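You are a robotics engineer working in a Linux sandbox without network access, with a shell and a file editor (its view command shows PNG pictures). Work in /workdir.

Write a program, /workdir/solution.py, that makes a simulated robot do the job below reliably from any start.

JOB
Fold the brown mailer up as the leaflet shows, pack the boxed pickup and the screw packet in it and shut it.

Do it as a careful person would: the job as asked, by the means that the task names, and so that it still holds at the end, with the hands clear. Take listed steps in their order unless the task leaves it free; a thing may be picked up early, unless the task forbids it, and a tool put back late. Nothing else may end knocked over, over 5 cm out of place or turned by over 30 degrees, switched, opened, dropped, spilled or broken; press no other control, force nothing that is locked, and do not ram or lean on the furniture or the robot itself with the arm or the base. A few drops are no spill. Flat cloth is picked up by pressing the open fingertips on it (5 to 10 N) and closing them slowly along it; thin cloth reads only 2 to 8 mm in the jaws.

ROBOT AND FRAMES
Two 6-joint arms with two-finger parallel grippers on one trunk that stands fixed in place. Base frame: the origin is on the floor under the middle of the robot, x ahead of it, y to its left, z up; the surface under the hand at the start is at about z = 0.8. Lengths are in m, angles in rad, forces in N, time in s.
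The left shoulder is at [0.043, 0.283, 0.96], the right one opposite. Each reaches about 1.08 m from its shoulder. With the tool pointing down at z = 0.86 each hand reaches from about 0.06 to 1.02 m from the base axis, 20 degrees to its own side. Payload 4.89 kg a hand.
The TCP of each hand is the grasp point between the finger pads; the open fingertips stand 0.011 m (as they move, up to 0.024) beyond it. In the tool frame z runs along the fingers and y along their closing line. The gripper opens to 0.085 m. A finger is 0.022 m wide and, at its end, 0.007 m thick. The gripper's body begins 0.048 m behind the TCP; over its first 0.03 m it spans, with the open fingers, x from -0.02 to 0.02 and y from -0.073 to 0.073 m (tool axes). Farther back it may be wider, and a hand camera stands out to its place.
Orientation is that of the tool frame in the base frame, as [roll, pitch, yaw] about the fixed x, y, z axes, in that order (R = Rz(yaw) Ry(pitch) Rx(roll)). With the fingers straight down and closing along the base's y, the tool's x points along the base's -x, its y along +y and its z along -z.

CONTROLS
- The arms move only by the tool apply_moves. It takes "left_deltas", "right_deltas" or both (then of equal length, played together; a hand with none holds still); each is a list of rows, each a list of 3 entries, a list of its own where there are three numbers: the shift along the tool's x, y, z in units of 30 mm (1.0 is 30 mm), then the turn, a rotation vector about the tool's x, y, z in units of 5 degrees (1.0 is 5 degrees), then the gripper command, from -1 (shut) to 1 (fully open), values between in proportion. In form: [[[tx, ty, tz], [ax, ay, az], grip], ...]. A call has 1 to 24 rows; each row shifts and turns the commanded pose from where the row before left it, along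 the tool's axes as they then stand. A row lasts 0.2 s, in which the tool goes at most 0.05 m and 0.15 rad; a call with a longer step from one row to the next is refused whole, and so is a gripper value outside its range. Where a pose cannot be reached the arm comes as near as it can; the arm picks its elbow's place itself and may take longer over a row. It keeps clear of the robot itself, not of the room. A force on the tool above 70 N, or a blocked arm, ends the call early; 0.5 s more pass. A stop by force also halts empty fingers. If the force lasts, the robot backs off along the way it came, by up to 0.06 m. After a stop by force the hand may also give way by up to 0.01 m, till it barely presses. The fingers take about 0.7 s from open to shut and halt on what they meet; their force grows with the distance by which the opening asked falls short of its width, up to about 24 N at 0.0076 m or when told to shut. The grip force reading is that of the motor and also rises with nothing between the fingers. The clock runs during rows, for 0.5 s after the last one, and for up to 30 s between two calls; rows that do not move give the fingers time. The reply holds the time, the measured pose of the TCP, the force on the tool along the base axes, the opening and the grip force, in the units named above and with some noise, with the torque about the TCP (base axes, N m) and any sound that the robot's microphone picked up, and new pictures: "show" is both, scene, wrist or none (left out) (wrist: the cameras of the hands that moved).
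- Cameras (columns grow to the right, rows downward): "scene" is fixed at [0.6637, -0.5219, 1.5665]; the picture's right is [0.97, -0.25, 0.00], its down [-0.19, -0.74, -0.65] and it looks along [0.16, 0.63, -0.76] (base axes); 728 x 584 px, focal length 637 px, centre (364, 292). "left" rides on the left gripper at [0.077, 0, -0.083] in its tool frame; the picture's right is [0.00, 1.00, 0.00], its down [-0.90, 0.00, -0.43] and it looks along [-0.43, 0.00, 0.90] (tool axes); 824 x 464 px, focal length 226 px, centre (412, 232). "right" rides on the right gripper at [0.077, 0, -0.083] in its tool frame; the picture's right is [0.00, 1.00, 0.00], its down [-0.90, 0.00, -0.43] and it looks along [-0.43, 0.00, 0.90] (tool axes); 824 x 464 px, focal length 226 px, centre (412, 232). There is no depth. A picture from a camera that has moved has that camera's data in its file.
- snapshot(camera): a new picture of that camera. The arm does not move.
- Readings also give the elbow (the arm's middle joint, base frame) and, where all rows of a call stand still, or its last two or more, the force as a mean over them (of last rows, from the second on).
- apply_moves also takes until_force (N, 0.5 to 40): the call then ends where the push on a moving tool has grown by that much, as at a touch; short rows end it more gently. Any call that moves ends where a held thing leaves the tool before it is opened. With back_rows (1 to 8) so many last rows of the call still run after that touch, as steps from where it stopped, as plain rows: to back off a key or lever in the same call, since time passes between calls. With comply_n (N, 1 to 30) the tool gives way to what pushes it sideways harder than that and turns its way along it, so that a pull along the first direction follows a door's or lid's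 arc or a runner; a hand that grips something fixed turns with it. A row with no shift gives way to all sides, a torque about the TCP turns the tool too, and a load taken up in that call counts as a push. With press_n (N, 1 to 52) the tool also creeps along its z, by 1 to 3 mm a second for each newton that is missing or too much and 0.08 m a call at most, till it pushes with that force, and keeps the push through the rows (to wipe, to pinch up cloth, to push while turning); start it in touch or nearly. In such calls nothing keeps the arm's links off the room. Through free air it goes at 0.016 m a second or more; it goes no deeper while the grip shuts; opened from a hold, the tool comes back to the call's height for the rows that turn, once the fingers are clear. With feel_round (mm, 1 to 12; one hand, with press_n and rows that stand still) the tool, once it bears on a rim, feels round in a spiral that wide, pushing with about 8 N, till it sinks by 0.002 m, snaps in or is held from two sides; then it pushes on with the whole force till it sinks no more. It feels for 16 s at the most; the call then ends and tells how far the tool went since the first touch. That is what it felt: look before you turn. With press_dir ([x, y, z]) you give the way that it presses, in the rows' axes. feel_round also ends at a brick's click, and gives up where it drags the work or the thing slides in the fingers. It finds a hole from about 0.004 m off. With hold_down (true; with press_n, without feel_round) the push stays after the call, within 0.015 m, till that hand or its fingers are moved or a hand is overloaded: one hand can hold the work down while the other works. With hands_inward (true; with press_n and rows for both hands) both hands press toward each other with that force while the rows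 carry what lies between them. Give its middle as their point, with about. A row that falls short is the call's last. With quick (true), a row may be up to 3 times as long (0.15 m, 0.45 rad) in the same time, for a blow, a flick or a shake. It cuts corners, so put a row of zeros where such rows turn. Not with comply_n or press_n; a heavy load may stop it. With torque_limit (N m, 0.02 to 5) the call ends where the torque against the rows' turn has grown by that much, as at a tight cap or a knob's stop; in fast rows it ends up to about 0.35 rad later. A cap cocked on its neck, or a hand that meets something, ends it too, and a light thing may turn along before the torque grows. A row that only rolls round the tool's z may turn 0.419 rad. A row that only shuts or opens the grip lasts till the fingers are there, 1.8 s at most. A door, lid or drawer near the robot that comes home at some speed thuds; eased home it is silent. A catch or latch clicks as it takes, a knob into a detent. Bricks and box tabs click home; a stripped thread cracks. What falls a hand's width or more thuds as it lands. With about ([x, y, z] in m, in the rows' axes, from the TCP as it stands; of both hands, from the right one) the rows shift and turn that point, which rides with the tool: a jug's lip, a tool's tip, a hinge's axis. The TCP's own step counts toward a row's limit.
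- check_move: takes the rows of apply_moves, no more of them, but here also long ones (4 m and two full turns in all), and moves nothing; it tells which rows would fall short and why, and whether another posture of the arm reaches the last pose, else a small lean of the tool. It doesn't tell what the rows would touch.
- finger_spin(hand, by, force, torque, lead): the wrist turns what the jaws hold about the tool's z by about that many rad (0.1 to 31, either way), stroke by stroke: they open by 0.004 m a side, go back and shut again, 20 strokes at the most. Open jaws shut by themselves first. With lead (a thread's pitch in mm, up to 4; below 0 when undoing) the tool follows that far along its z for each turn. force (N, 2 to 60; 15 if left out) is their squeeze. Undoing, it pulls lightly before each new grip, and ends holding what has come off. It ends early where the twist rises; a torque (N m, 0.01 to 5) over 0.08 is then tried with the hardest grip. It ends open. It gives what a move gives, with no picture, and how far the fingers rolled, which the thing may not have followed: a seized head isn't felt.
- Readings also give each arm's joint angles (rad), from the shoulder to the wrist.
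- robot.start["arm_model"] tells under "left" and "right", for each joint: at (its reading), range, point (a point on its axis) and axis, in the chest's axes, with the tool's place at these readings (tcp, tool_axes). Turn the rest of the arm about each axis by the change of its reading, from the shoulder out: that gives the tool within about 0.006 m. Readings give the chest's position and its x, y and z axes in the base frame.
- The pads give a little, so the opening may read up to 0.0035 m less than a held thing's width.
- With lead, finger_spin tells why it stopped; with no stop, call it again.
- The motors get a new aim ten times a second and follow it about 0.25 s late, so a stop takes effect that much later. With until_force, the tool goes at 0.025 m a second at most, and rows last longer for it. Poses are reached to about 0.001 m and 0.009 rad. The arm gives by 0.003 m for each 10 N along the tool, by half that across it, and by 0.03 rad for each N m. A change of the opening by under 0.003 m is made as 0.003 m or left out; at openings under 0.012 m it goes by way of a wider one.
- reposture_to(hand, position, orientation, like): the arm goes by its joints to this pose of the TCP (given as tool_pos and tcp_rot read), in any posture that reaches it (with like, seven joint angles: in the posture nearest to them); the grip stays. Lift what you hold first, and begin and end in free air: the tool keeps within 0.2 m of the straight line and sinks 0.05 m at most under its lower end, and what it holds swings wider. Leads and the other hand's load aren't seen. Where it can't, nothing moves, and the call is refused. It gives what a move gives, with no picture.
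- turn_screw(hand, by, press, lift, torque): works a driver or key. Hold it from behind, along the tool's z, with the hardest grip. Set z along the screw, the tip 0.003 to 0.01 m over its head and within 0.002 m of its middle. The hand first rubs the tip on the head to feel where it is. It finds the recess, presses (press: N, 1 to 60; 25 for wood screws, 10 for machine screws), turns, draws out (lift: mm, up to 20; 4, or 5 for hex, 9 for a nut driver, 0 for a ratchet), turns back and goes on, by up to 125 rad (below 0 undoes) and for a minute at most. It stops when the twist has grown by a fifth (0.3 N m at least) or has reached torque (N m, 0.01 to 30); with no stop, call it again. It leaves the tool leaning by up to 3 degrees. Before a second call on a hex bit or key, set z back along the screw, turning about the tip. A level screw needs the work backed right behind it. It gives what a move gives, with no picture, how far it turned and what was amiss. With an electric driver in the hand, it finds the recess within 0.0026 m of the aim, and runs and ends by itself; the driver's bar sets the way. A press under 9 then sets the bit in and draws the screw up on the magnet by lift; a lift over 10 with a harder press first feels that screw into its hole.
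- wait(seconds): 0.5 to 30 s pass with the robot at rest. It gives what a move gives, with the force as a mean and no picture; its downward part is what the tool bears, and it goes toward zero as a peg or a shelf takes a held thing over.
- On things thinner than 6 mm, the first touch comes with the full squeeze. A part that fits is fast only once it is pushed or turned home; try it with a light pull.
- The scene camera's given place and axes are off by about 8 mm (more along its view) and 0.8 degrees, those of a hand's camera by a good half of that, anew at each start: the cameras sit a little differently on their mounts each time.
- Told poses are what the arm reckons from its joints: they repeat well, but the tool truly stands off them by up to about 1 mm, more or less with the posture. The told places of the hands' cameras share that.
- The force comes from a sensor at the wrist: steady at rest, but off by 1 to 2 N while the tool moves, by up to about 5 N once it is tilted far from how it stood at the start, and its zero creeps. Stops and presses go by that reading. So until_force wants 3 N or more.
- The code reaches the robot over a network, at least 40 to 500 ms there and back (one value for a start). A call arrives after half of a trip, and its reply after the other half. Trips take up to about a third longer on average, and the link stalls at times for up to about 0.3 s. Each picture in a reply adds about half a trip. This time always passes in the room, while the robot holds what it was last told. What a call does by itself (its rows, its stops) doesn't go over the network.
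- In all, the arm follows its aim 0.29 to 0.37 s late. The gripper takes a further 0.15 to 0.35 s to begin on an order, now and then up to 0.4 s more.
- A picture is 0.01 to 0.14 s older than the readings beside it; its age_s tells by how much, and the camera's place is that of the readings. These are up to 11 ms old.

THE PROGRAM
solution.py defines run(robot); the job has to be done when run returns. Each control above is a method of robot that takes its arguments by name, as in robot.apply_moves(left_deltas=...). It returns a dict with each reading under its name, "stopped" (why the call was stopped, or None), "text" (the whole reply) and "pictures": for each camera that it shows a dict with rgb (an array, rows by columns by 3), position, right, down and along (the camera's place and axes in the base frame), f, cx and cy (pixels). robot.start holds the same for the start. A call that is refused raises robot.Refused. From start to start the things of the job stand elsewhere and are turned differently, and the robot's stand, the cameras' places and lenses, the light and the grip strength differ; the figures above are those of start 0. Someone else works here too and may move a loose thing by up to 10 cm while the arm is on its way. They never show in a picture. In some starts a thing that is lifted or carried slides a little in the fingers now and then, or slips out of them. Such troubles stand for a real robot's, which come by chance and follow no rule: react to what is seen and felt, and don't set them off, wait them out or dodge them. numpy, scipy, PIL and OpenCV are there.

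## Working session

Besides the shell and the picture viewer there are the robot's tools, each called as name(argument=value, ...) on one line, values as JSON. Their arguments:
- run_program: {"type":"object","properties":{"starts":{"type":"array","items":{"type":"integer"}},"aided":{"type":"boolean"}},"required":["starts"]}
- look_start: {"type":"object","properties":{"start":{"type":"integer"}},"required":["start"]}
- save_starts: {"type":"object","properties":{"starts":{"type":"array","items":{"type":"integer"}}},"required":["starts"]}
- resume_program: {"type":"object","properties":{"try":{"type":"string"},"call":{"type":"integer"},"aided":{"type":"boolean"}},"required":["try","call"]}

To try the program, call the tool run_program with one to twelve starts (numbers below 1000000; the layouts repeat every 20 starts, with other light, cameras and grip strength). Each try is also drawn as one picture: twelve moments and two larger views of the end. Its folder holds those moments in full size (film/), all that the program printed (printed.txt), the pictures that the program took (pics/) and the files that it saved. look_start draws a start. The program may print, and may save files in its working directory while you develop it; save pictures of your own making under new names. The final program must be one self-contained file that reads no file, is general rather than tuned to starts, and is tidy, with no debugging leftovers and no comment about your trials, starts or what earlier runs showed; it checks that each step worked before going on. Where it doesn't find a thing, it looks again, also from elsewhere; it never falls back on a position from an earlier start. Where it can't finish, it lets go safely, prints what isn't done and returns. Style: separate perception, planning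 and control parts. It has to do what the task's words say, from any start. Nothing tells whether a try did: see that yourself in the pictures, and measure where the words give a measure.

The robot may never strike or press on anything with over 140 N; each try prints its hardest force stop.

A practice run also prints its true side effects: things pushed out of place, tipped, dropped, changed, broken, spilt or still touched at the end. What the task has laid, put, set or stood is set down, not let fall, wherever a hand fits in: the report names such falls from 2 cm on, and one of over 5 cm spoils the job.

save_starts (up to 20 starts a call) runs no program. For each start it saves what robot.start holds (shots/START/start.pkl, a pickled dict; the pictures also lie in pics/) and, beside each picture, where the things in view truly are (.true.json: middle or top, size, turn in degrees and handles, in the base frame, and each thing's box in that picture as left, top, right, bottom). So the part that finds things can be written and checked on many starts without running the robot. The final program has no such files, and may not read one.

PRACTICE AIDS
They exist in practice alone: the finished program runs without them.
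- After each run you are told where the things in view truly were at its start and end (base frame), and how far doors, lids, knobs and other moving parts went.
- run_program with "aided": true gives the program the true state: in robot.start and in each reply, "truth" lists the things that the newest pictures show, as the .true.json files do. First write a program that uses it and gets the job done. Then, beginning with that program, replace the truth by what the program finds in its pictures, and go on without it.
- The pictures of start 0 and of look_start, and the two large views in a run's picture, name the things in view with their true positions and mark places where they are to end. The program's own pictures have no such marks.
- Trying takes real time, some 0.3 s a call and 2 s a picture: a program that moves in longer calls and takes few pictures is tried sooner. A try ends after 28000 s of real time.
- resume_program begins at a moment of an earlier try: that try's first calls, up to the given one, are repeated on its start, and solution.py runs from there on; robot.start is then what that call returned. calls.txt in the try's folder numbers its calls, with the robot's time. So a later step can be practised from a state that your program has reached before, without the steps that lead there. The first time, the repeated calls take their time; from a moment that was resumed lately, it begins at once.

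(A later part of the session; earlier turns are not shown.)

```bash
cd /workdir && ls -la && ls src dev runs
```

```text
total 68
drwxr-xr-x 10 agent agent  4096 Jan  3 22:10 .
drwxr-xr-x 22 root  root   4096 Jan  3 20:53 ..
drwxr-xr-x  2 agent agent  4096 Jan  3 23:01 dev
-rw-r--r--  1 agent agent  1120 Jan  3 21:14 geo.py
drwxr-xr-x  2 agent agent  4096 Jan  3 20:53 pics
drwxr-xr-x 23 agent agent  4096 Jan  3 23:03 runs
drwxr-xr-x 22 agent agent  4096 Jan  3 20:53 shots
-rw-r--r--  1 agent agent 19576 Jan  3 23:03 solution.py
drwxr-xr-x  2 agent agent  4096 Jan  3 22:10 src
drwxr-xr-x  2 agent agent  4096 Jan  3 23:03 st
drwxr-xr-x  3 agent agent  4096 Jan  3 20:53 start0
drwxr-xr-x  2 agent agent  4096 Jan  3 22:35 view
dev:
e1.py
e2.py
e3.py
kin.py
lib0.py
mk.py
ops.py
q.sh
q2.sh
reach.py
replica.py
sim.py
vis.py

runs:
002_start4
003_start13
004_start13
005_start13
006_start13
007_start13
008_start13
009_start13
010_start13
011_start13
012_start13
013_start13
014_start13
015_start13
016_start13
017_start13
018_start13
019_start13
020_start13
021_start13
022_start13

src:
10_geometry.py
40_arms.py
```

```bash
cd /workdir && cat src/10_geometry.py src/40_arms.py
```

```text
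import re
from collections import namedtuple

import cv2
import numpy as np
from scipy.spatial.transform import Rotation

# ---------------------------------------------------------------------------
# Geometry
# ---------------------------------------------------------------------------

RIGHT, LEFT = 1, -1
HAND = {RIGHT: "right", LEFT: "left"}
X, Y, Z = np.eye(3)

CARD = 3.0
PAD_HALF_WIDTH = 11.0
PAD_THICKNESS = 7.5
FULLY_OPEN = 85.0

Pose = namedtuple("Pose", "position axes opening")


def turn(axis, degrees):
    return Rotation.from_rotvec(np.asarray(axis, float) * np.radians(degrees)).as_matrix()


def tip_reach(opening):
    """How far the fingertips stand beyond the TCP; they swing on a link as they close."""
    return np.sqrt(57.5 ** 2 - (opening / 2 - 5.7) ** 2) - 33.0


def attitude(outward=0.0, backward=0.0, camera=-90.0):
    """Tool axes: fingers down, camera toward a heading, then leant to +x and to +y."""
    upright = turn(Z, camera) @ np.diag([1.0, -1.0, -1.0])
    return turn(X, -backward) @ turn(Y, outward) @ upright


class Frame:
    """A level frame on the bench. Seen from the left side, its x is mirrored."""

    def __init__(self, origin, yaw, side=RIGHT):
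        self.origin, self.yaw, self.side = np.array(origin, float), float(yaw), side
        self.axes = turn(Z, yaw) @ np.diag([side, 1.0, 1.0])

    def seen_from(self, side):
        return Frame(self.origin, self.yaw, side)

    def moved(self, x=0.0, y=0.0, yaw=0.0):
        return Frame(self.to_base((x, y, 0)), self.yaw + yaw, self.side)

    def to_base(self, points):
        return self.origin + np.asarray(points, float) @ self.axes.T

    def from_base(self, points):
        return (np.asarray(points, float) - self.origin) @ self.axes

    def pose(self, point, axes, opening=0.0, at=(0, 0, 0)):
        """The pose that brings `at` (tool axes, from between the fingertips) to the point."""
        tcp = np.asarray(point, float) - axes @ (np.asarray(at, float) + Z * tip_reach(opening))
        return Pose(self.to_base(tcp), self.axes @ axes @ np.diag([1.0, self.side, 1.0]), opening)


# ---------------------------------------------------------------------------
# Control
# ---------------------------------------------------------------------------

Pace = namedtuple("Pace", "mm degrees")
FAST, STEADY, SLOW, CREEP = Pace(36, 8), Pace(14, 5), Pace(6, 4), Pace(2.5, 2)
ROWS_PER_CALL = 24


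class Trouble(Exception):
    """A step did not go as planned."""


class Arms:
    """Turns lists of poses into rows and keeps track of what each hand was last told."""

    def __init__(self, robot):
        self.robot = robot
        self.reading = robot.start
        self.told = {side: self.measured(side) for side in HAND}
        self.heard = []

    def measured(self, side):
        name = HAND[side]
        return Pose(1000 * np.array(self.reading[name + "_tool_pos"], float),
                    Rotation.from_euler("xyz", self.reading[name + "_tcp_rot"]).as_matrix(),
                    float(np.clip(1000 * self.reading[name + "_width"], 0, FULLY_OPEN)))

    def fingertips(self, side):
        pose = self.measured(side)
        return pose.position + pose.axes[:, 2] * tip_reach(pose.opening)

    def force(self, side):
        return np.array(self.reading[HAND[side] + "_force"], float)

    def move(self, side, path, pace=FAST, feel=None):
        return self.move_both({side: path}, pace, feel)

    def move_both(self, paths, pace=FAST, feel=None):
        """Follow the paths. With `feel` (N), stop at such a touch and return True."""
        steps = self._subdivide({s: p if isinstance(p, list) else [p] for s, p in paths.items()}, pace)
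        count = len(next(iter(steps.values()))) - 1
        options = {"until_force": feel} if feel else {}
        for first in range(0, count, ROWS_PER_CALL):
            part = {side: poses[first:first + ROWS_PER_CALL + 1] for side, poses in steps.items()}
            rows = {HAND[side] + "_deltas": [self._row(a, b) for a, b in zip(poses, poses[1:])]
                    for side, poses in part.items()}
            self.reading = self.robot.apply_moves(**rows, **options)
            self.heard += [line for line in self.reading["text"].splitlines() if "click" in line]
            short = re.search(".*out of reach.*", self.reading["text"])
            stop = self.reading["stopped"] or (short and short.group())
            if stop:
                touched = bool(feel) and "as much as was asked" in stop
                self._note_stop(part, stop, touched)
                if touched:
                    return True
                raise Trouble(stop)
            self.told.update({side: poses[-1] for side, poses in part.items()})
        return False

    def grip(self, side, opening):
        self.move(side, [self.told[side]._replace(opening=opening)] * 3)

    def shift(self, side, by, pace=FAST, feel=None):
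        pose = self.told[side]
        return self.move(side, pose._replace(position=pose.position + by), pace, feel)

    def back_out(self, side, distance, pace=STEADY):
        self.shift(side, -distance * self.told[side].axes[:, 2], pace)

    def _subdivide(self, paths, pace):
        steps = {side: [self.told[side]] for side in paths}
        for index in range(max(map(len, paths.values()))):
            legs = {}
            for side, path in paths.items():
                a, b = steps[side][-1], path[min(index, len(path) - 1)]
                legs[side] = a, b, Rotation.from_matrix(a.axes.T @ b.axes).as_rotvec(degrees=True)
            count = int(np.ceil(max(max(np.linalg.norm(b.position - a.position) / pace.mm,
                                        np.linalg.norm(spin) / pace.degrees, 1)
                                    for a, b, spin in legs.values())))
            for side, (a, b, spin) in legs.items():
                steps[side] += [Pose(a.position + (b.position - a.position) * share,
                                     a.axes @ turn(spin, share), b.opening)
                                for share in np.arange(1, count + 1) / count]
        return steps

    @staticmethod
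    def _row(a, b):
        shift = a.axes.T @ (b.position - a.position) / 30
        spin = Rotation.from_matrix(a.axes.T @ b.axes).as_rotvec(degrees=True) / 5
        return [shift.tolist(), spin.tolist(), float(np.clip(2 * b.opening / FULLY_OPEN - 1, -1, 1))]

    def _note_stop(self, part, stop, touched):
        row = re.search(r"row (\d+)", stop)
        for side, poses in part.items():
            index = min(int(row.group(1)), len(poses) - 1) if row else len(poses) - 1
            a, b, now = poses[index - 1], poses[index], self.measured(side)
            line = b.position - a.position
            if touched and line @ line > 1e-6 and np.allclose(a.axes, b.axes):
                along = (now.position - a.position) @ line / (line @ line)
                self.told[side] = b._replace(position=a.position + line * along)
            else:
                self.told[side] = now._replace(opening=b.opening)
```

```bash
cd /workdir && cat dev/ops.py dev/mk.py dev/sim.py dev/q.sh dev/q2.sh
```

```text
class Crease:
    """A hinge line: a point on it, the way its panel lies when flat and the way it folds."""
    def __init__(self, point, flat, folded):
        self.point, self.flat, self.folded = (np.array(v, float) for v in (point, flat, folded))
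    def direction(self, angle):
        return self.flat * np.cos(np.radians(angle)) + self.folded * np.sin(np.radians(angle))
    def behind(self, angle, radius, axes):
        """Where shut fingertips stand when they touch the panel's outer face."""
        inward = self.direction(angle + 90)
        reach = PAD_HALF_WIDTH * abs(axes[:, 0] @ inward) + PAD_THICKNESS * abs(axes[:, 1] @ inward)
        return self.point + radius * self.direction(angle) - inward * (CARD / 2 + reach)

def between(keys, step=6.0):
    keys = np.array(keys, float)
    out=[keys[0]]
    for a,b in zip(keys,keys[1:]):
        n=max(1,int(np.ceil(abs(b[0]-a[0])/step))); out+=[a+(b-a)*i/n for i in range(1,n+1)]
    return out

def sweep(frame, crease, keys):
    """keys: angle, radius, outward, backward, camera"""
    return [frame.pose(crease.behind(a, r, attitude(*lean)), attitude(*lean)) for a, r, *lean in between(keys)]

def raised(pose, by): return pose._replace(position=pose.position + Z * by)
def drawn_back(pose, by): return pose._replace(position=pose.position - pose.axes[:, 2] * by)

class Spy:
    def __init__(s,r): s.r=r; s.start=r.start; s.Refused=r.Refused; s.n=0
    def __getattr__(s,k):
        f=getattr(s.r,k)
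        def g(**kw):
            o=f(**kw); s.n+=1
            if k=='apply_moves':
                for l in o['text'].splitlines():
                    if not re.match(r'(left|right)(_| joints)|time_s|chest|truth',l) and l.strip(): print('   >',s.n,l[:330])
            return o
        return g
class Job:
    def __init__(s, robot):
        robot=Spy(robot); s.robot=robot; s.a=Arms(robot); s.T={}; s.real='chest position' in robot.start
    def look(s,tag='',cams=('left','right')):
        if s.real or 1:
            new={}
            for c in cams:
                new.update({t['name']:t for t in s.robot.snapshot(camera=c)['truth']})
            s.T.update(new); s.new=new; m=s.T['brown mailer']
            s.box=Frame([m['centre'][0]*1000,m['centre'][1]*1000,800],m['yaw'])
            sh=lambda n:''.join(w[0] for w in n.split()[2:])
            print(tag,'#%d'%s.robot.n,(np.round(np.array(m['centre'])*1000).astype(int).tolist(),round(m['yaw']),m['tilt']) if 'brown mailer' in new else '',' '.join(f"{sh(n)}={t['now']:.0f}" for n,t in sorted(new.items()) if 'now' in t and abs(t['now'])>1.5 and n.startswith('brown')),
                  *[HAND[h][0].upper()+str(np.round(s.box.axes.T@s.a.force(h)).astype(int))+'w%.0f'%s.a.measured(h).opening+' e%.0f'%np.linalg.norm(s.a.measured(h).position-s.a.told[h].position) for h in (LEFT,RIGHT)])
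            if not s.real:
                c=s.robot.contacts()
                if c: print('      ',c)
    def say(s,tag,cams=('left','right')):
        b=s.box; s.look('  '+tag,cams); s.box=b
    def ang(s,n,guess=None): return (s.new.get('brown mailer '+n) or ({'now':guess} if guess else s.T['brown mailer '+n]))['now']
    def park(s,*sides):
        s.a.move_both({h:[raised(s.a.told[h],max(0,1040-s.a.told[h].position[2])),s.box.seen_from(h).pose((190,-10,230),attitude(15,0,-45),s.a.told[h].opening)] for h in sides})
    def hold(s,side,x,y,lean=28,push=11,opening=0,O=None):
        f=s.box.seen_from(side); p=f.pose((x,y,CARD),attitude(lean,0,0) if O is None else O,opening,at=(11,0,0))
        s.a.move(side,[raised(p,130),raised(p,80)]); s.a.move(side,raised(p,5),STEADY); s.a.move(side,raised(p,-push),CREEP)
    def unhold(s,side,by=100): s.a.shift(side,Z*by,STEADY)
    def pinch_pose(s,f,x,angle,opening,lift=0,roll=0):
        c=Crease((x,-46.5,1.5),-Y,Z); R=turn(Y,roll)
        return f.pose(R@(c.point+c.direction(angle)*30)+Z*lift,R@attitude(22,angle-90,0),opening)
    def pinch_front(s,side,x=35):
        f=s.box.seen_from(side); a=s.ang('front wall',78); p=s.pinch_pose(f,x,a,30)
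        s.a.move(side,[drawn_back(p,120),drawn_back(p,50)]); s.a.move(side,drawn_back(p,1),STEADY); s.a.grip(side,0)
    def unpinch(s,side,by=90):
        s.a.grip(side,25); s.a.back_out(side,by)

    def front(s):
        a=s.a; f=s.box; c=Crease((40,-46.5,1.5),-Y,Z)
        s.hold(LEFT,15,-5)
        O=attitude(10,-25,-90)
        hook=[f.pose(c.point+c.direction(t)*r,O,at=(-11,0,-16)) for t,r in between([(0,72),(1,59),(50,58)])]
        a.move(RIGHT,[raised(hook[0],120),raised(hook[0],35)]); assert not a.move(RIGHT,hook[0],SLOW,feel=6)
        a.move(RIGHT,hook[1:]+sweep(f,c,[(60,45,10,-25,-90),(95,48,10,-25,-90)]),SLOW); s.say('up')
        a.move(RIGHT,sweep(f,c,[(80,48,10,-25,-90),(30,54,10,-25,-90)]),STEADY)
        s.unhold(LEFT,25); p=f.seen_from(LEFT).pose((15,32,CARD),attitude(28,14,0),at=(11,0,0)); a.move(LEFT,raised(p,12),STEADY); a.move(LEFT,raised(p,-10),CREEP)
        path=sweep(f,c,[(30,54,10,-25,-90),(60,48,10,-25,-90),(110,46,15,-20,-90),(140,41,15,-10,-90),(155,41,15,-10,-90)])
        a.move(RIGHT,path,SLOW); s.say('over')
        a.move(RIGHT,path[::-1][:-4],STEADY); s.unhold(LEFT); s.park(LEFT,RIGHT)
    def back1(s):
        a=s.a; s.pinch_front(LEFT); fw=s.ang('front wall',78); s.say('pinched')
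        s.box=s.box.moved(y=30); f=s.box; g=f.seen_from(LEFT)
        a.move(LEFT,s.pinch_pose(g,35,fw,0,2),SLOW)
        a.move(LEFT,[s.pinch_pose(g,35,fw-42*k,0,2+8*k) for k in(.33,.67,1)],SLOW); s.say('tilted')
        c=Crease((52,46.5,1.5),Y,Z); O=turn(Z,28)@attitude(56,0,-180)
        under=f.pose((52,212,22),O); outside=f.pose((105,245,24),O)
        a.move(RIGHT,[raised(outside,130),raised(outside,30)]); a.move(RIGHT,[outside,under],STEADY); s.say('under')
        a.move(LEFT,[s.pinch_pose(g,35,fw-k,0,h) for k,h in((25,5),(8,0))],SLOW); s.unpinch(LEFT,50); s.say('down')
        s.hold(LEFT,35,-24,O=attitude(0,-12,-90))
        path=[f.pose(c.behind(t,170,O),O) for t, in between([(12,),(97,)])]
        a.move(RIGHT,path,Pace(10,5)); s.say('up')
        a.move(RIGHT,path[:3:-1],STEADY); a.shift(RIGHT,f.axes@[60,20,0]); s.unhold(LEFT); s.park(LEFT,RIGHT)
    def back2(s):
        a=s.a; f=s.box; a0=s.ang('back wall',44); assert a0>20; c=Crease((-40,46.5,1.5),Y,Z)
        s.hold(LEFT,165,0,28,11); O=attitude(12,0,-90)
        path=[f.pose(c.point+c.direction(t)*r,O,at=(12,0,-20)) for t,r in between([(a0-3,212),(a0,200),(88,200)])]+sweep(f,c,[(100,182,12,0,-90),(128,182,12,15,-90),(134,135,12,20,-90),(138,85,12,20,-90),(149,85,12,20,-90)])
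        a.move(RIGHT,[f.pose((60,150,260),O),raised(path[0],60)]); a.move(RIGHT,path[0],STEADY)
        a.move(RIGHT,path[:10],Pace(10,5)); s.say('mid'); a.move(RIGHT,path[10:],Pace(10,5)); s.say('over')
        a.move(RIGHT,path[::-1][:-4],STEADY); s.say('rest'); a.back_out(RIGHT,70); s.unhold(LEFT); s.park(LEFT,RIGHT)
    def ears(s,side):
        a=s.a; f=s.box.seen_from(side); assert s.ang('back wall',70)>55; s.hold(-side,40,0,22)
        for end,name in((-1,'front wall'),(1,'back wall')):
            wall=Crease((85,end*46.5,1.5),end*Y,Z); w=s.ang(name,78 if end<0 else 68)
            c=Crease(wall.point+wall.direction(w)*17,X,-end*Y); k=end>0
            path=sweep(f,c,[(-36+18*k,36,48,0,-90),(30,31,48,-8*k,-90),(60,29,42,-20*k,-90),(90,27,30,-24*k,-90),(130,29,18,-20*k,-90),(166+4*k,31,15,-12*k-4,-90)])
            a.move(side,[raised(drawn_back(path[0],60),60),drawn_back(path[0],60)]); a.move(side,path[0],STEADY); a.move(side,path,SLOW); s.say('ear')
            a.move(side,path[::-1][:-12],STEADY); a.back_out(side,80)
        s.unhold(-side); s.park(LEFT,RIGHT)
    def earsR(s): s.ears(RIGHT)
    def earsL(s): s.ears(LEFT)
    def P(s): s.park(LEFT,RIGHT)
    def carry(s):
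        a=s.a; s.pinch_front(LEFT); fw=s.ang('front wall',78)
        a.move(LEFT,s.pinch_pose(s.box.seen_from(LEFT),35,fw,0,2),SLOW); s.box=Frame([530,-30,800],-92)
        a.move(LEFT,[s.pinch_pose(s.box.seen_from(LEFT),35,fw,0,k) for k in(2,0)],STEADY); s.unpinch(LEFT); s.park(LEFT,RIGHT)
    def lid_crease(s,x,wall):
        c=Crease((x,46.5,1.5),Y,Z); return Crease(c.point+59*c.direction(wall),c.direction(wall),c.direction(wall+90))
    def lid_pose(s,f,wall,lid,opening,x=40,lift=0,roll=0,lean=12):
        c=s.lid_crease(x,wall); R=turn(Y,roll)
        return f.pose(R@(c.point+c.direction(lid)*85)+Z*lift,R@attitude(lean,90-wall-lid,0),opening)
    def take(s,side,p,far=80):
        a=s.a; a.move(side,[drawn_back(p,far+30),drawn_back(p,far)]); a.move(side,p,STEADY); a.grip(side,0)
    def side_pose(s,side,opening,y=0,lift=0,roll=0,z=30,back=-18):
        R=turn(Y,roll); e=np.array([89.5,0,0])
        return s.box.seen_from(side).pose(e+R@(np.array([84.6,y,z])-e)+Z*lift,R@attitude(0,back,-90),opening)
    def raise_flap(s,side,up,down):
        a=s.a; f=s.box.seen_from(side); a.move(-side,up,SLOW); s.say('lifted')
        O=attitude(58,0,-180); c=Crease((88,0,1.5),X,Z)
        a.move(side,[f.pose((260,0,130),O),f.pose((250,0,40),O)]); a.move(side,[f.pose((235,0,26),O),f.pose((200,0,26),O)],STEADY)
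        a.move(-side,down,SLOW); s.say('down')
        path=[f.pose(c.point+c.direction(t)*125,attitude(l,0,-180),at=(12,0,-22)) for t,l in between([(22,58),(40,58),(55,40)])]+sweep(f,c,[(62,105,38,0,-180),(90,105,38,0,-180)])
        a.move(side,path,SLOW); s.say('up')
        a.move(side,path[::-1][:-3],STEADY); a.back_out(side,60)
    def nudge_front(s,side,to=89):
        a=s.a; f=s.box.seen_from(side); path=sweep(f,Crease((60,-46.5,1.5),-Y,Z),[(58,48,10,-15,-90),(to,48,10,-15,-90)])
        a.move(side,[raised(path[0],110),raised(path[0],40)]); a.move(side,path[0],STEADY); a.move(side,path,SLOW); s.say('nudge'); a.move(side,[path[0],raised(path[0],110)])
    def roll(s,side):
        a=s.a; f=s.box.seen_from(side); O=attitude(0,-18,-90); a0=42; c=Crease((88,0,1.5),X,Z)
        jaws=lambda x,z,w:f.pose((x+w/2,-4,z+3),O,w)
        path=[jaws(*(c.point+c.direction(t)*r)[::2]+(17,-17),70) for t,r in between([(a0-4,138),(a0,125),(85,125)])]
        top=Crease((85,0,61),Z,-X)
        path+=[jaws(*(top.point+top.direction(t)*50+top.direction(t+90)*-1.5)[::2]+(7.5,0),70) for t, in between([(10,),(88,)],10)]
        a.move(side,raised(path[0],70)); a.move(side,path[0],STEADY); a.move(side,path,SLOW); s.say('level')
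        for x,z,w in((40,48,62),(45,34,52),(56,22,37),(68,16,23),(79.7,14,9.8)):
            a.move(side,[jaws(x,z,w)]*2,CREEP)
        a.grip(side,0); s.say('shut'); a.grip(side,25); a.back_out(side,62); a.grip(side,0)
        a.move(side,jaws(82,68,0),SLOW); a.move(side,jaws(82,55,0),CREEP); s.say('press'); a.back_out(side,50)
    def sideR(s):
        a=s.a; g=s.box.seen_from(LEFT); w=s.ang('back wall',62); l=s.ang('lid',2); s.take(LEFT,s.lid_pose(g,w,l,40))
        a.move(LEFT,[s.lid_pose(g,t,l,0) for t in np.linspace(w,80,3)],SLOW); s.say('held')
        s.raise_flap(RIGHT,s.lid_pose(g,80,l,0,40,36,8),[s.lid_pose(g,80,l,0),s.lid_pose(g,87,l+3,0)])
        s.nudge_front(RIGHT); s.roll(RIGHT); s.nudge_front(RIGHT,90); s.unpinch(LEFT); s.park(LEFT,RIGHT)
    def sideL(s):
        a=s.a; s.take(RIGHT,s.side_pose(RIGHT,35),45)
        s.raise_flap(LEFT,s.side_pose(RIGHT,0,0,2,12),s.side_pose(RIGHT,0)); s.roll(LEFT); s.unpinch(RIGHT); s.park(LEFT,RIGHT)
    def bend(s):
        a=s.a; g=s.box.seen_from(LEFT); s.take(RIGHT,s.side_pose(RIGHT,35,12,back=-22),45); w=s.ang('back wall',88); l=s.ang('lid',3); s.take(LEFT,s.lid_pose(g,w,l,40))
        for b in(-20,-45,-65):
            path=[s.lid_pose(g,89,t,0) for t, in between([(0,),(b,)])]; a.move(LEFT,path,SLOW); s.say(f'bend{b}'); a.move(LEFT,path[::-1][:-int(len(path)*.4)],STEADY)
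        s.unpinch(LEFT); s.unpinch(RIGHT); s.park(LEFT,RIGHT)
    def x5(s):
        a=s.a; f=s.box; s.take(LEFT,s.pinch_pose(f.seen_from(LEFT),-40,90,30),50); c=Crease((68,46.5,1.5),Y,Z)
        P=lambda t:sweep(f,c,[(t,48,45,40,-90)])[0]
        p=P(45); a.move(RIGHT,[raised(drawn_back(p,110),80),drawn_back(p,110)]); a.move(RIGHT,p,STEADY); s.say('at')
        for t in(74,80,85,90,95):
            a.move(RIGHT,P(t),CREEP); s.say(f'push{t}')
        a.move(RIGHT,P(60),SLOW); s.say('off'); a.back_out(RIGHT,110); s.unpinch(LEFT); s.park(LEFT,RIGHT)
import sys
t=''.join(open(f).read() for f in ('src/10_geometry.py','src/40_arms.py','dev/ops.py'))
t+=f'''
def run(robot):
    j=Job(robot); j.look('start',('scene','left','right'))
    for op in {sys.argv[1:]!r}:
        try: getattr(j,op)()
        except Exception as e:
            import traceback; print(traceback.format_exc()[-500:]); j.look('failed',('scene','left','right')); break
        j.look(op.upper(),('scene','left','right'))
    print(j.a.heard)
'''
open('solution.py','w').write(t)
import sys,time,os; sys.path.insert(0,'dev')
from replica import Robot
for f in ('src/10_geometry.py','src/40_arms.py','dev/ops.py'): exec(open(f).read())
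os.makedirs('st',exist_ok=True)
r=Robot(stiff=float(os.environ.get('STIFF',1))); prev=sys.argv[1]
told=r.load(f'st/{prev}.pkl') if prev!='-' else None
j=Job(r)
if told: j.a.told={h:Pose(*p) for h,p in told.items()}
else: j.a.told={h:Pose(r.S['cmd'][HAND[h]][0]*1000,r.S['cmd'][HAND[h]][1],85) for h in HAND}
j.look('start')
for op in sys.argv[2:]:
    r.log=[]; b=j.box
    try: getattr(j,op)(); import pickle; pickle.dump((b.origin,b.yaw,r.log),open(f'st/{op}.log','wb'))
    except Exception as e:
        import traceback; print(traceback.format_exc()[-500:]); j.look('failed'); break
    j.look(op.upper()); r.save(f'st/{op}.pkl',{h:tuple(p) for h,p in j.a.told.items()})
if 'FILM' in os.environ: r.film('view/s.jpg',**eval('dict(%s)'%os.environ['FILM']))
python3 dev/sim.py "$@" | sed -E 's/ [LR][+-]pad~(base|front wall) [0-9]*;*//g; s/ [LR]\[ ?0 +0 +0\]w0 e0//g' | grep -v '^ *$' | cut -c1-210
sh dev/q.sh "$@" | sed -E 's/ [lr][fb]e=(8[5-9]|9[0-2])//g; s/ [lr](iw|ow|wt)=(8[0-9]|9[0-9])//g'
```

```bash
cd /workdir && cat dev/replica.py
```

```text
"""A rough stand-in of the job, built from measurements, for designing motions offline."""
import mujoco, numpy as np, cv2, pickle
from scipy.spatial.transform import Rotation as Rot
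from scipy.spatial import ConvexHull
def rect(x0,x1,y0,y1): return [(x0,y0),(x1,y0),(x1,y1),(x0,y1)]
P={'base':(None,(0,0),None,rect(-88,88,-46.5,46.5),0),
 'front wall':('base',(0,-46.5),(-1,0),rect(-85,85,-105.5,-46.5),170),
 'back wall':('base',(0,46.5),(1,0),rect(-85,85,46.5,105.5),170),
 'lid':('back wall',(0,105.5),(1,0),rect(-77,77,105.5,195),154),
 'tuck flap':('lid',(0,195),(1,0),[(-72.5,195),(72.5,195),(72,228),(67,241),(55,247),(-55,247),(-67,241),(-72,228)],145)}
for s,n in((-1,'left'),(1,'right')):
    m=lambda L,t=1:[(s*x,t*y) for x,y in L]; ax=(0,-s)
    ear=[(85,49.5),(123,49.5),(127,54),(127,87),(103,102),(85,103.5)]
    P[n+' front ear']=('front wall',(s*85,0),ax,m(ear,-1),54); P[n+' back ear']=('back wall',(s*85,0),ax,m(ear),54)
    P[n+' outer wall']=('base',(s*88,0),ax,m(rect(88,147.2,-47.5,47.5)),93)
    P[n+' wall top']=(n+' outer wall',(s*147.2,0),ax,m(rect(147.2,154,-44,44)),88)
    P[n+' inner wall']=(n+' wall top',(s*154,0),ax,m([(154,-44),(211.5,-41),(211.5,41),(154,44)]),88)
    P[n+' lid wing']=('lid',(s*77,0),ax,m([(77,107.5),(89,110),(102,118),(115,130),(127,146),(127,171),(77,189.5)]),82)
MX=[0,12,30,180]; RS=[0,0,9,90.7]
def prism(poly,h,axis='z'):
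    h=np.broadcast_to(h,len(poly))
    return [((a,b,s*k) if axis=='z' else (s*k,a,b)) for (a,b),k in zip(poly,h) for s in(-1,1)]
def disc(c,r,hx): return [(s*hx,c[0]+r*np.cos(t),c[1]+r*np.sin(t)) for t in np.arange(8)*np.pi/4 for s in(-1,1)]
def cyl(r,z0,z1): return [(r*np.cos(t),r*np.sin(t),z) for t in np.arange(12)*np.pi/6 for z in(z0,z1)]
def box(c,h,R=np.eye(3)): return [tuple(np.array(c)+R@(np.array(h)*[a,b,d])) for a in(-1,1) for b in(-1,1) for d in(-1,1)]
def build(mu=0.4,mup=0.6):
    meshes={}
    def G(name,v,extra=''):
        meshes[name]=np.array(v,float)/1000; return f'<geom name="{name}" type="mesh" mesh="{name}" {extra}/>'
    def panel(n):
        par,pv,ax,poly,w=P[n]
        j='<freejoint/>' if par is None else f'<joint name="{n}" pos="{pv[0]/1e3} {pv[1]/1e3} 0" axis="{ax[0]} {ax[1]} 0" stiffness="1" damping="{w*2e-5}" armature="2e-5" frictionloss="{w*8e-5}"/>'
        return f'<body name="{n}">{j}'+G(n,prism(poly,1.5),'density="330" contype="1" conaffinity="7"')+(G(n+' tab',prism([((1 if 'right' in n else -1)*x,y) for x,y in rect(205,214,-9,9)],1.5),'density="1" contype="8" conaffinity="0"') if 'inner' in n else G('floor',prism(rect(-78.9,78.9,-20,20),1.5),'density="1" contype="0" conaffinity="8"') if n=='base' else '')+''.join(panel(c) for c in P if P[c][0]==n)+'</body>'
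    eq=act=ten=hands=''
    for h,ct in(('L',2),('R',4)):
        e=f'contype="{ct}" conaffinity="{7-ct}" density="900"'; fs=''; lim='solimplimit="0.95 0.99 0.001" solreflimit="0.005 1" axis="1 0 0"'
        for k,q in(('+','1 0 0 0'),('-','0 0 0 1')):
            n=h+k
            fs+=f'''<body quat="{q}" gravcomp="1"><body pos="0 .0306 .0549" gravcomp="1"><joint name="{n}d" range="0 .82" armature=".005" damping=".1" {lim}/>{G(n+'driver',disc((0,0),8,6)+disc((31.5,-4.1),6,6)+disc((25,12),4,6),e)}
            <body name="{n}c" pos="0 .0315 -.0041" gravcomp="1"><joint range="-1.57 0" armature=".001" {lim}/>{G(n+'coupler',disc((0,0),5.5,13.5)+disc((6.1,47.6),5.5,13.5),e)}</body></body>
            <body pos="0 .0132 .0609" gravcomp="1"><joint range="-.297 .85" armature=".001" stiffness=".05" springref="2.62" damping=".00125" axis="1 0 0"/>{G(n+'link',disc((0,0),6,19.5)+disc((37,44),6,15),e)}
            <body name="{n}f" pos="0 .055 .0375" gravcomp="1"><joint range="-.87 .87" armature=".001" pos="0 -.018 .0065" {lim}/>{G(n+'follower',disc((0,0),5.5,7)+disc((-18,6.5),5.5,7)+box((-15.5,0,0)[1:2]+(-15.5,28),(7,3,16)),e)}
            {G(n+'pad',box((0,-21.7,32.27),(11,3.8,18.75)),e+f' friction="{mup}" priority="1"')}<site name="{n}" pos="0 -.0255 .04"/></body></body></body>'''
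            eq+=f'<connect anchor="0 0 0" body1="{n}f" body2="{n}c" solimp=".95 .99 .001" solref=".005 1"/>'
        eq+=f'<joint joint1="{h}+d" joint2="{h}-d" solimp=".95 .99 .001" solref=".005 1"/>'
        ten+=f'<fixed name="{h}"><joint joint="{h}+d" coef=".5"/><joint joint="{h}-d" coef=".5"/></fixed>'
        act+=f'<position tendon="{h}" kp="100" kv="6" forcerange="-2.8 2.8"/>'
        Rc=Rot.from_rotvec([0,-.445,0]).as_matrix()
        body=G(h+'palm',cyl(37.5,-8,48)+box((0,0,60),(22,40,8))+box((0,0,85),(14,22,5.5)),e)+G(h+'block',box((-50,0,28),(14,18,22)),e)+G(h+'cam',box((83,0,42),(14,14,15),Rc),e)+G(h+'stalk',box((55,0,30),(20,5,5),Rc),e)+G(h+'wrist',cyl(42,-160,-8),e)
        hands+=f'''<body name="{h}" gravcomp="1"><joint type="slide" axis="1 0 0" damping="250"/><joint type="slide" axis="0 1 0" damping="250"/><joint type="slide" axis="0 0 1" damping="250"/><joint type="ball" damping="2"/>
        <inertial pos="0 0 0" mass="3" diaginertia=".02 .02 .02"/><body name="{h}b" pos="0 0 -.1384" gravcomp="1"><inertial pos="0 0 0" mass=".01" diaginertia="1e-5 1e-5 1e-5"/>{body}{fs}</body></body>'''
    things=''.join(f'<body name="{n}"><freejoint/>'+G(n,box((0,0,0),s),'density="900" contype="1" conaffinity="7"')+'</body>' for n,s in(('boxed pickup',(46,18,9)),('screw packet',(30,20,8))))
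    world='<body name="bench" mocap="true">'+G('bench',box((0,390,-20),(600,390,20)),'contype="1" conaffinity="7"')+'</body>'+panel('base')+hands+things
    asset=''.join(f'<mesh name="{n}" vertex="{" ".join("%.5f"%x for x in v.ravel())}"/>' for n,v in meshes.items())
    return mujoco.MjModel.from_xml_string(f'''<mujoco><compiler angle="radian"/><option timestep=".001" integrator="implicitfast" cone="elliptic" impratio="10"><flag multiccd="enable"/></option>
    <default><geom friction="{mu}" solref=".003 1" solimp=".97 .995 .001"/></default><asset>{asset}</asset><worldbody>{world}</worldbody><contact><pair geom1="L+pad" geom2="L-pad" solref=".003 1"/><pair geom1="R+pad" geom2="R-pad" solref=".003 1"/></contact><equality>{eq}</equality><tendon>{ten}</tendon><actuator>{act}</actuator></mujoco>''')
HS={'left':'L','right':'R'}
class Robot:
    class Refused(Exception): pass
    def __init__(s,mailer=(.4,0,-90),edge=(.33,0,-90),items=((.8,.2,10),(.8,-.25,-80)),stiff=1.,**k):
        s.m=m=build(**k); s.d=d=mujoco.MjData(m); s.stiff=stiff
        q=lambda a:[np.cos(np.radians(a)/2),0,0,np.sin(np.radians(a)/2)]
        d.mocap_pos[0]=[edge[0],edge[1],.8]; d.mocap_quat[0]=q(edge[2])
        for n,p,z in(('base',mailer,.8015),('boxed pickup',items[0],.809),('screw packet',items[1],.808)):
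            a=m.jnt_qposadr[m.body(n).jntadr[0]]; d.qpos[a:a+7]=[p[0],p[1],z]+q(p[2])
        s.hn=[n for n in P if n!='base']; s.j=np.array([m.joint(n).id for n in s.hn]); s.qa=m.jnt_qposadr[s.j]; s.wd=np.array([P[n][4] for n in s.hn])/1e3
        s.S=dict(mx=np.zeros(len(s.j))+12,rest=np.zeros(len(s.j)),cmd={},w={},lock={}); s.log=[]; s.seen={}; s.frames=[]
        for h,y in(('left',.3),('right',-.3)):
            a=m.jnt_qposadr[m.body(HS[h]).jntadr[0]]; d.qpos[a:a+7]=[.5,y,1.07,0,0,1,0]; s.S['cmd'][h]=(np.array([.5,y,1.07]),np.diag([-1.,1,-1])); s.S['w'][h]=.085
        mujoco.mj_forward(m,d); s.run(s.S['cmd'],s.S['cmd'],.1); s.start=s.reply()
    def save(s,f,extra=None): pickle.dump((s.d.qpos.copy(),s.d.qvel.copy(),s.d.ctrl.copy(),s.d.time,s.S,extra),open(f,'wb'))
    def load(s,f):
        s.d.qpos[:],s.d.qvel[:],s.d.ctrl[:],s.d.time,s.S,extra=pickle.load(open(f,'rb')); s.crease(); mujoco.mj_forward(s.m,s.d); s.start=s.reply(); return extra
    def crease(s):
        S=s.S; q=np.degrees(s.d.qpos[s.qa]); S['mx']=mx=np.maximum(S['mx'],abs(q)); e=mx-np.interp(mx,MX,RS); e[0]-=np.clip(mx[0]-134,0,7)
        S['rest']=np.clip(S['rest'],q-e,q+e); k=s.stiff*s.wd*np.interp(mx,[12,30,180],[1.1,1.25,1.3])/np.radians(e); r=S['rest'].copy()
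        s.m.jnt_stiffness[s.j]=k; s.m.qpos_spring[s.qa]=np.radians(r)
    def force(s,h):
        mujoco.mj_rnePostConstraint(s.m,s.d); return s.d.cfrc_ext[s.m.body_rootid==s.m.body(HS[h]).id][:,3:].sum(0)
    def run(s,A,B,T,until=None):
        m,d=s.m,s.d; n=max(1,int(round(T/.005))); H=[]
        for k,h in enumerate(HS):
            b=m.body(HS[h]); qa=np.zeros(4); qb=np.zeros(4); mujoco.mju_mat2Quat(qa,A[h][1].ravel()); mujoco.mju_mat2Quat(qb,B[h][1].ravel()); v=np.zeros(3); mujoco.mju_subQuat(v,qb,qa)
            w=s.S['w'][h]; tg=np.arcsin(.037/.0575)-np.arcsin((w/2-.0057)/.0575)+(0.03 if w<1e-4 else 0)
            H.append((k,h,m.jnt_qposadr[b.jntadr[0]],b.dofadr[0],qa,v,tg,6700*np.eye(3)-3400*np.outer(B[h][1][:,2],B[h][1][:,2])))
        e=np.zeros(3); f6=np.zeros(6)
        for i in range(1,n+1):
            for k,h,a,da,qa,v,tg,K in H:
                q=qa.copy(); mujoco.mju_quatIntegrate(q,v,i/n); mujoco.mju_subQuat(e,q,d.qpos[a+3:a+7])
                d.qfrc_applied[da:da+3]=K@(A[h][0]+(B[h][0]-A[h][0])*(i/n)-d.qpos[a:a+3]); d.qfrc_applied[da+3:da+6]=33*e
                d.ctrl[k]+=min(.006,max(-.006,tg-d.ctrl[k]))
            if i%4==1: s.crease()
            mujoco.mj_step(m,d,5)
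            if i%10==0:
                acc={}
                for c in range(d.ncon):
                    g=d.contact.geom[c]
                    if (m.geom_contype[g[0]]|m.geom_contype[g[1]])&6:
                        mujoco.mj_contactForce(m,d,c,f6); key=tuple(sorted(m.geom(x).name for x in g)); acc[key]=acc.get(key,0)+f6[0]
                for key,v in acc.items(): s.seen[key]=max(s.seen.get(key,0),v)
                if until and until(): return i/n
        return None
    def contacts(s):
        t='; '.join(f"{a}~{b} {v:.0f}" for (a,b),v in sorted(s.seen.items()) if v>.3 and not(a[0]==b[0] and 'pad' in a and 'pad' in b)); s.seen={}; return t
    def reply(s,stopped=None):
        d=s.d; r={'stopped':stopped,'text':'','time_s':d.time,'pictures':{}}
        for h,H in HS.items():
            r[h+'_tool_pos']=d.body(H).xpos.copy(); r[h+'_tcp_rot']=Rot.from_matrix(d.body(H).xmat.reshape(3,3)).as_euler('xyz'); r[h+'_force']=s.force(h)
            r[h+'_width']=float((d.site(H+'+').xpos-d.site(H+'-').xpos)@d.body(H).xmat.reshape(3,3)[:,1])
        T=[]
        for n in('base','boxed pickup','screw packet'):
            R=d.body(n).xmat.reshape(3,3); T.append(dict(name='brown mailer' if n=='base' else n,centre=list(map(float,d.body(n).xpos.round(4))),yaw=float(np.degrees(np.arctan2(R[1,0],R[0,0])).round(1)),tilt=int(np.degrees(np.arccos(min(1,R[2,2]))))))
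        r['truth']=T+[dict(name='brown mailer '+n,now=np.degrees(d.qpos[a])) for n,a in zip(s.hn,s.qa)]
        return r
    def snapshot(s,camera): return s.reply()
    def wait(s,seconds): s.run(s.S['cmd'],s.S['cmd'],min(seconds,1)); return s.reply()
    def apply_moves(s,left_deltas=None,right_deltas=None,until_force=None,show=None):
        D={h:r for h,r in(('left',left_deltas),('right',right_deltas)) if r}; F0={h:s.force(h) for h in D}; stopped=None
        for i in range(len(next(iter(D.values())))):
            A=dict(s.S['cmd']); B=dict(A); T=.2
            for h,rows in D.items():
                t,a,g=rows[i]; t=np.array(t)*.03; a=np.radians(np.array(a)*5); assert np.linalg.norm(t)<=.05 and np.linalg.norm(a)<=.15
                B[h]=(A[h][0]+A[h][1]@t,A[h][1]@Rot.from_rotvec(a).as_matrix()); s.S['w'][h]=(g+1)*.0425
                if until_force: T=max(T,np.linalg.norm(t)/.025)
            u=s.run(A,B,T,lambda:any(np.linalg.norm(s.force(h)-(F0[h] if until_force else 0))>(until_force or 70) for h in D))
            if u: B={h:(A[h][0]+(B[h][0]-A[h][0])*u,B[h][1]) for h in B}; stopped=f"stopped in row {i+1}: "+("the force on the tool changed by as much as was asked; the commanded pose now lies on the row's line" if until_force else 'the force on the tool passed its limit')
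            if u: B.update({h:(s.d.body(HS[h]).xpos.copy(),B[h][1]) for h in D})
            s.S['cmd']=B; s.log.append((B,dict(s.S['w']))); s.frames.append((s.d.time,s.d.qpos.copy()))
            if u: break
        s.run(B,B,.3); return s.reply(stopped)
    def draw(s,qpos=None,az=0,el=25,size=(480,400),scale=1150,label=''):
        m=s.m; d=mujoco.MjData(m); d.qpos[:]=s.d.qpos if qpos is None else qpos; d.mocap_pos[:]=s.d.mocap_pos; d.mocap_quat[:]=s.d.mocap_quat; mujoco.mj_kinematics(m,d)
        a,e=np.radians([az,el]); fw=np.array([np.cos(a)*np.cos(e),np.sin(a)*np.cos(e),-np.sin(e)]); rt=np.array([np.sin(a),-np.cos(a),0]); V=np.array([rt,np.cross(fw,rt),fw])
        c=d.body('base').xpos+[.03,0,.07]; W,Hh=size; im=np.full((Hh,W,3),255,'u1'); zb=np.full((Hh,W),9e9); X,Y=np.meshgrid(np.arange(W),np.arange(Hh))
            k=m.geom_dataid[g]; v=m.mesh_vert[m.mesh_vertadr[k]:][:m.mesh_vertnum[k]]@d.geom_xmat[g].reshape(3,3).T+d.geom_xpos[g]; v=(v-c)@V.T*scale+[W/2,Hh/2,0]; n=m.geom(g).name
            col=(215,225,230) if n=='bench' else (200,200,200) if 'pad' in n else (200,110,90) if n[0]=='L' else (90,170,90) if n[0]=='R' else (60,90,230) if 'ear' in n else (60,210,240) if 'wing' in n or 'tuck' in n or 'inner' in n else (200,90,200) if n[0] in 'bs' and 'pa' in n or 'pick' in n else (100,160,215)
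            hull=ConvexHull(v)
            for f,q in zip(hull.simplices,hull.equations):
                if q[2]>-1e-3: continue
                x0,y0=np.maximum(v[f,:2].min(0).astype(int),0); x1,y1=np.minimum(v[f,:2].max(0).astype(int)+2,size)
                if x1<=x0 or y1<=y0: continue
                mk=np.zeros((y1-y0,x1-x0),'u1'); cv2.fillConvexPoly(mk,((v[f,:2]-[x0,y0])*16).astype('i4'),1,8,4); sl=np.s_[y0:y1,x0:x1]
                z=np.clip(-(q[0]*X[sl]+q[1]*Y[sl]+q[3])/q[2],v[f,2].min(),v[f,2].max()); ok=(mk>0)&(z<zb[sl]); zb[sl][ok]=z[ok]; im[sl][ok]=np.array(col)*(.62+.38*(q[:3]@[-.45,-.7,-.55]))
        cv2.putText(im,label,(4,14),0,.5,(0,0,0),1); return im
    def film(s,f,n=12,cols=4,t0=0,t1=1e9,**k):
        F=[x for x in s.frames if t0<=x[0]<=t1]; I=[s.draw(F[int(i)][1],label='%.1f'%F[int(i)][0],**k) for i in np.linspace(0,len(F)-1,n)]
        cv2.imwrite(f,np.vstack([np.hstack(I[i:i+cols]) for i in range(0,n,cols)]))
```

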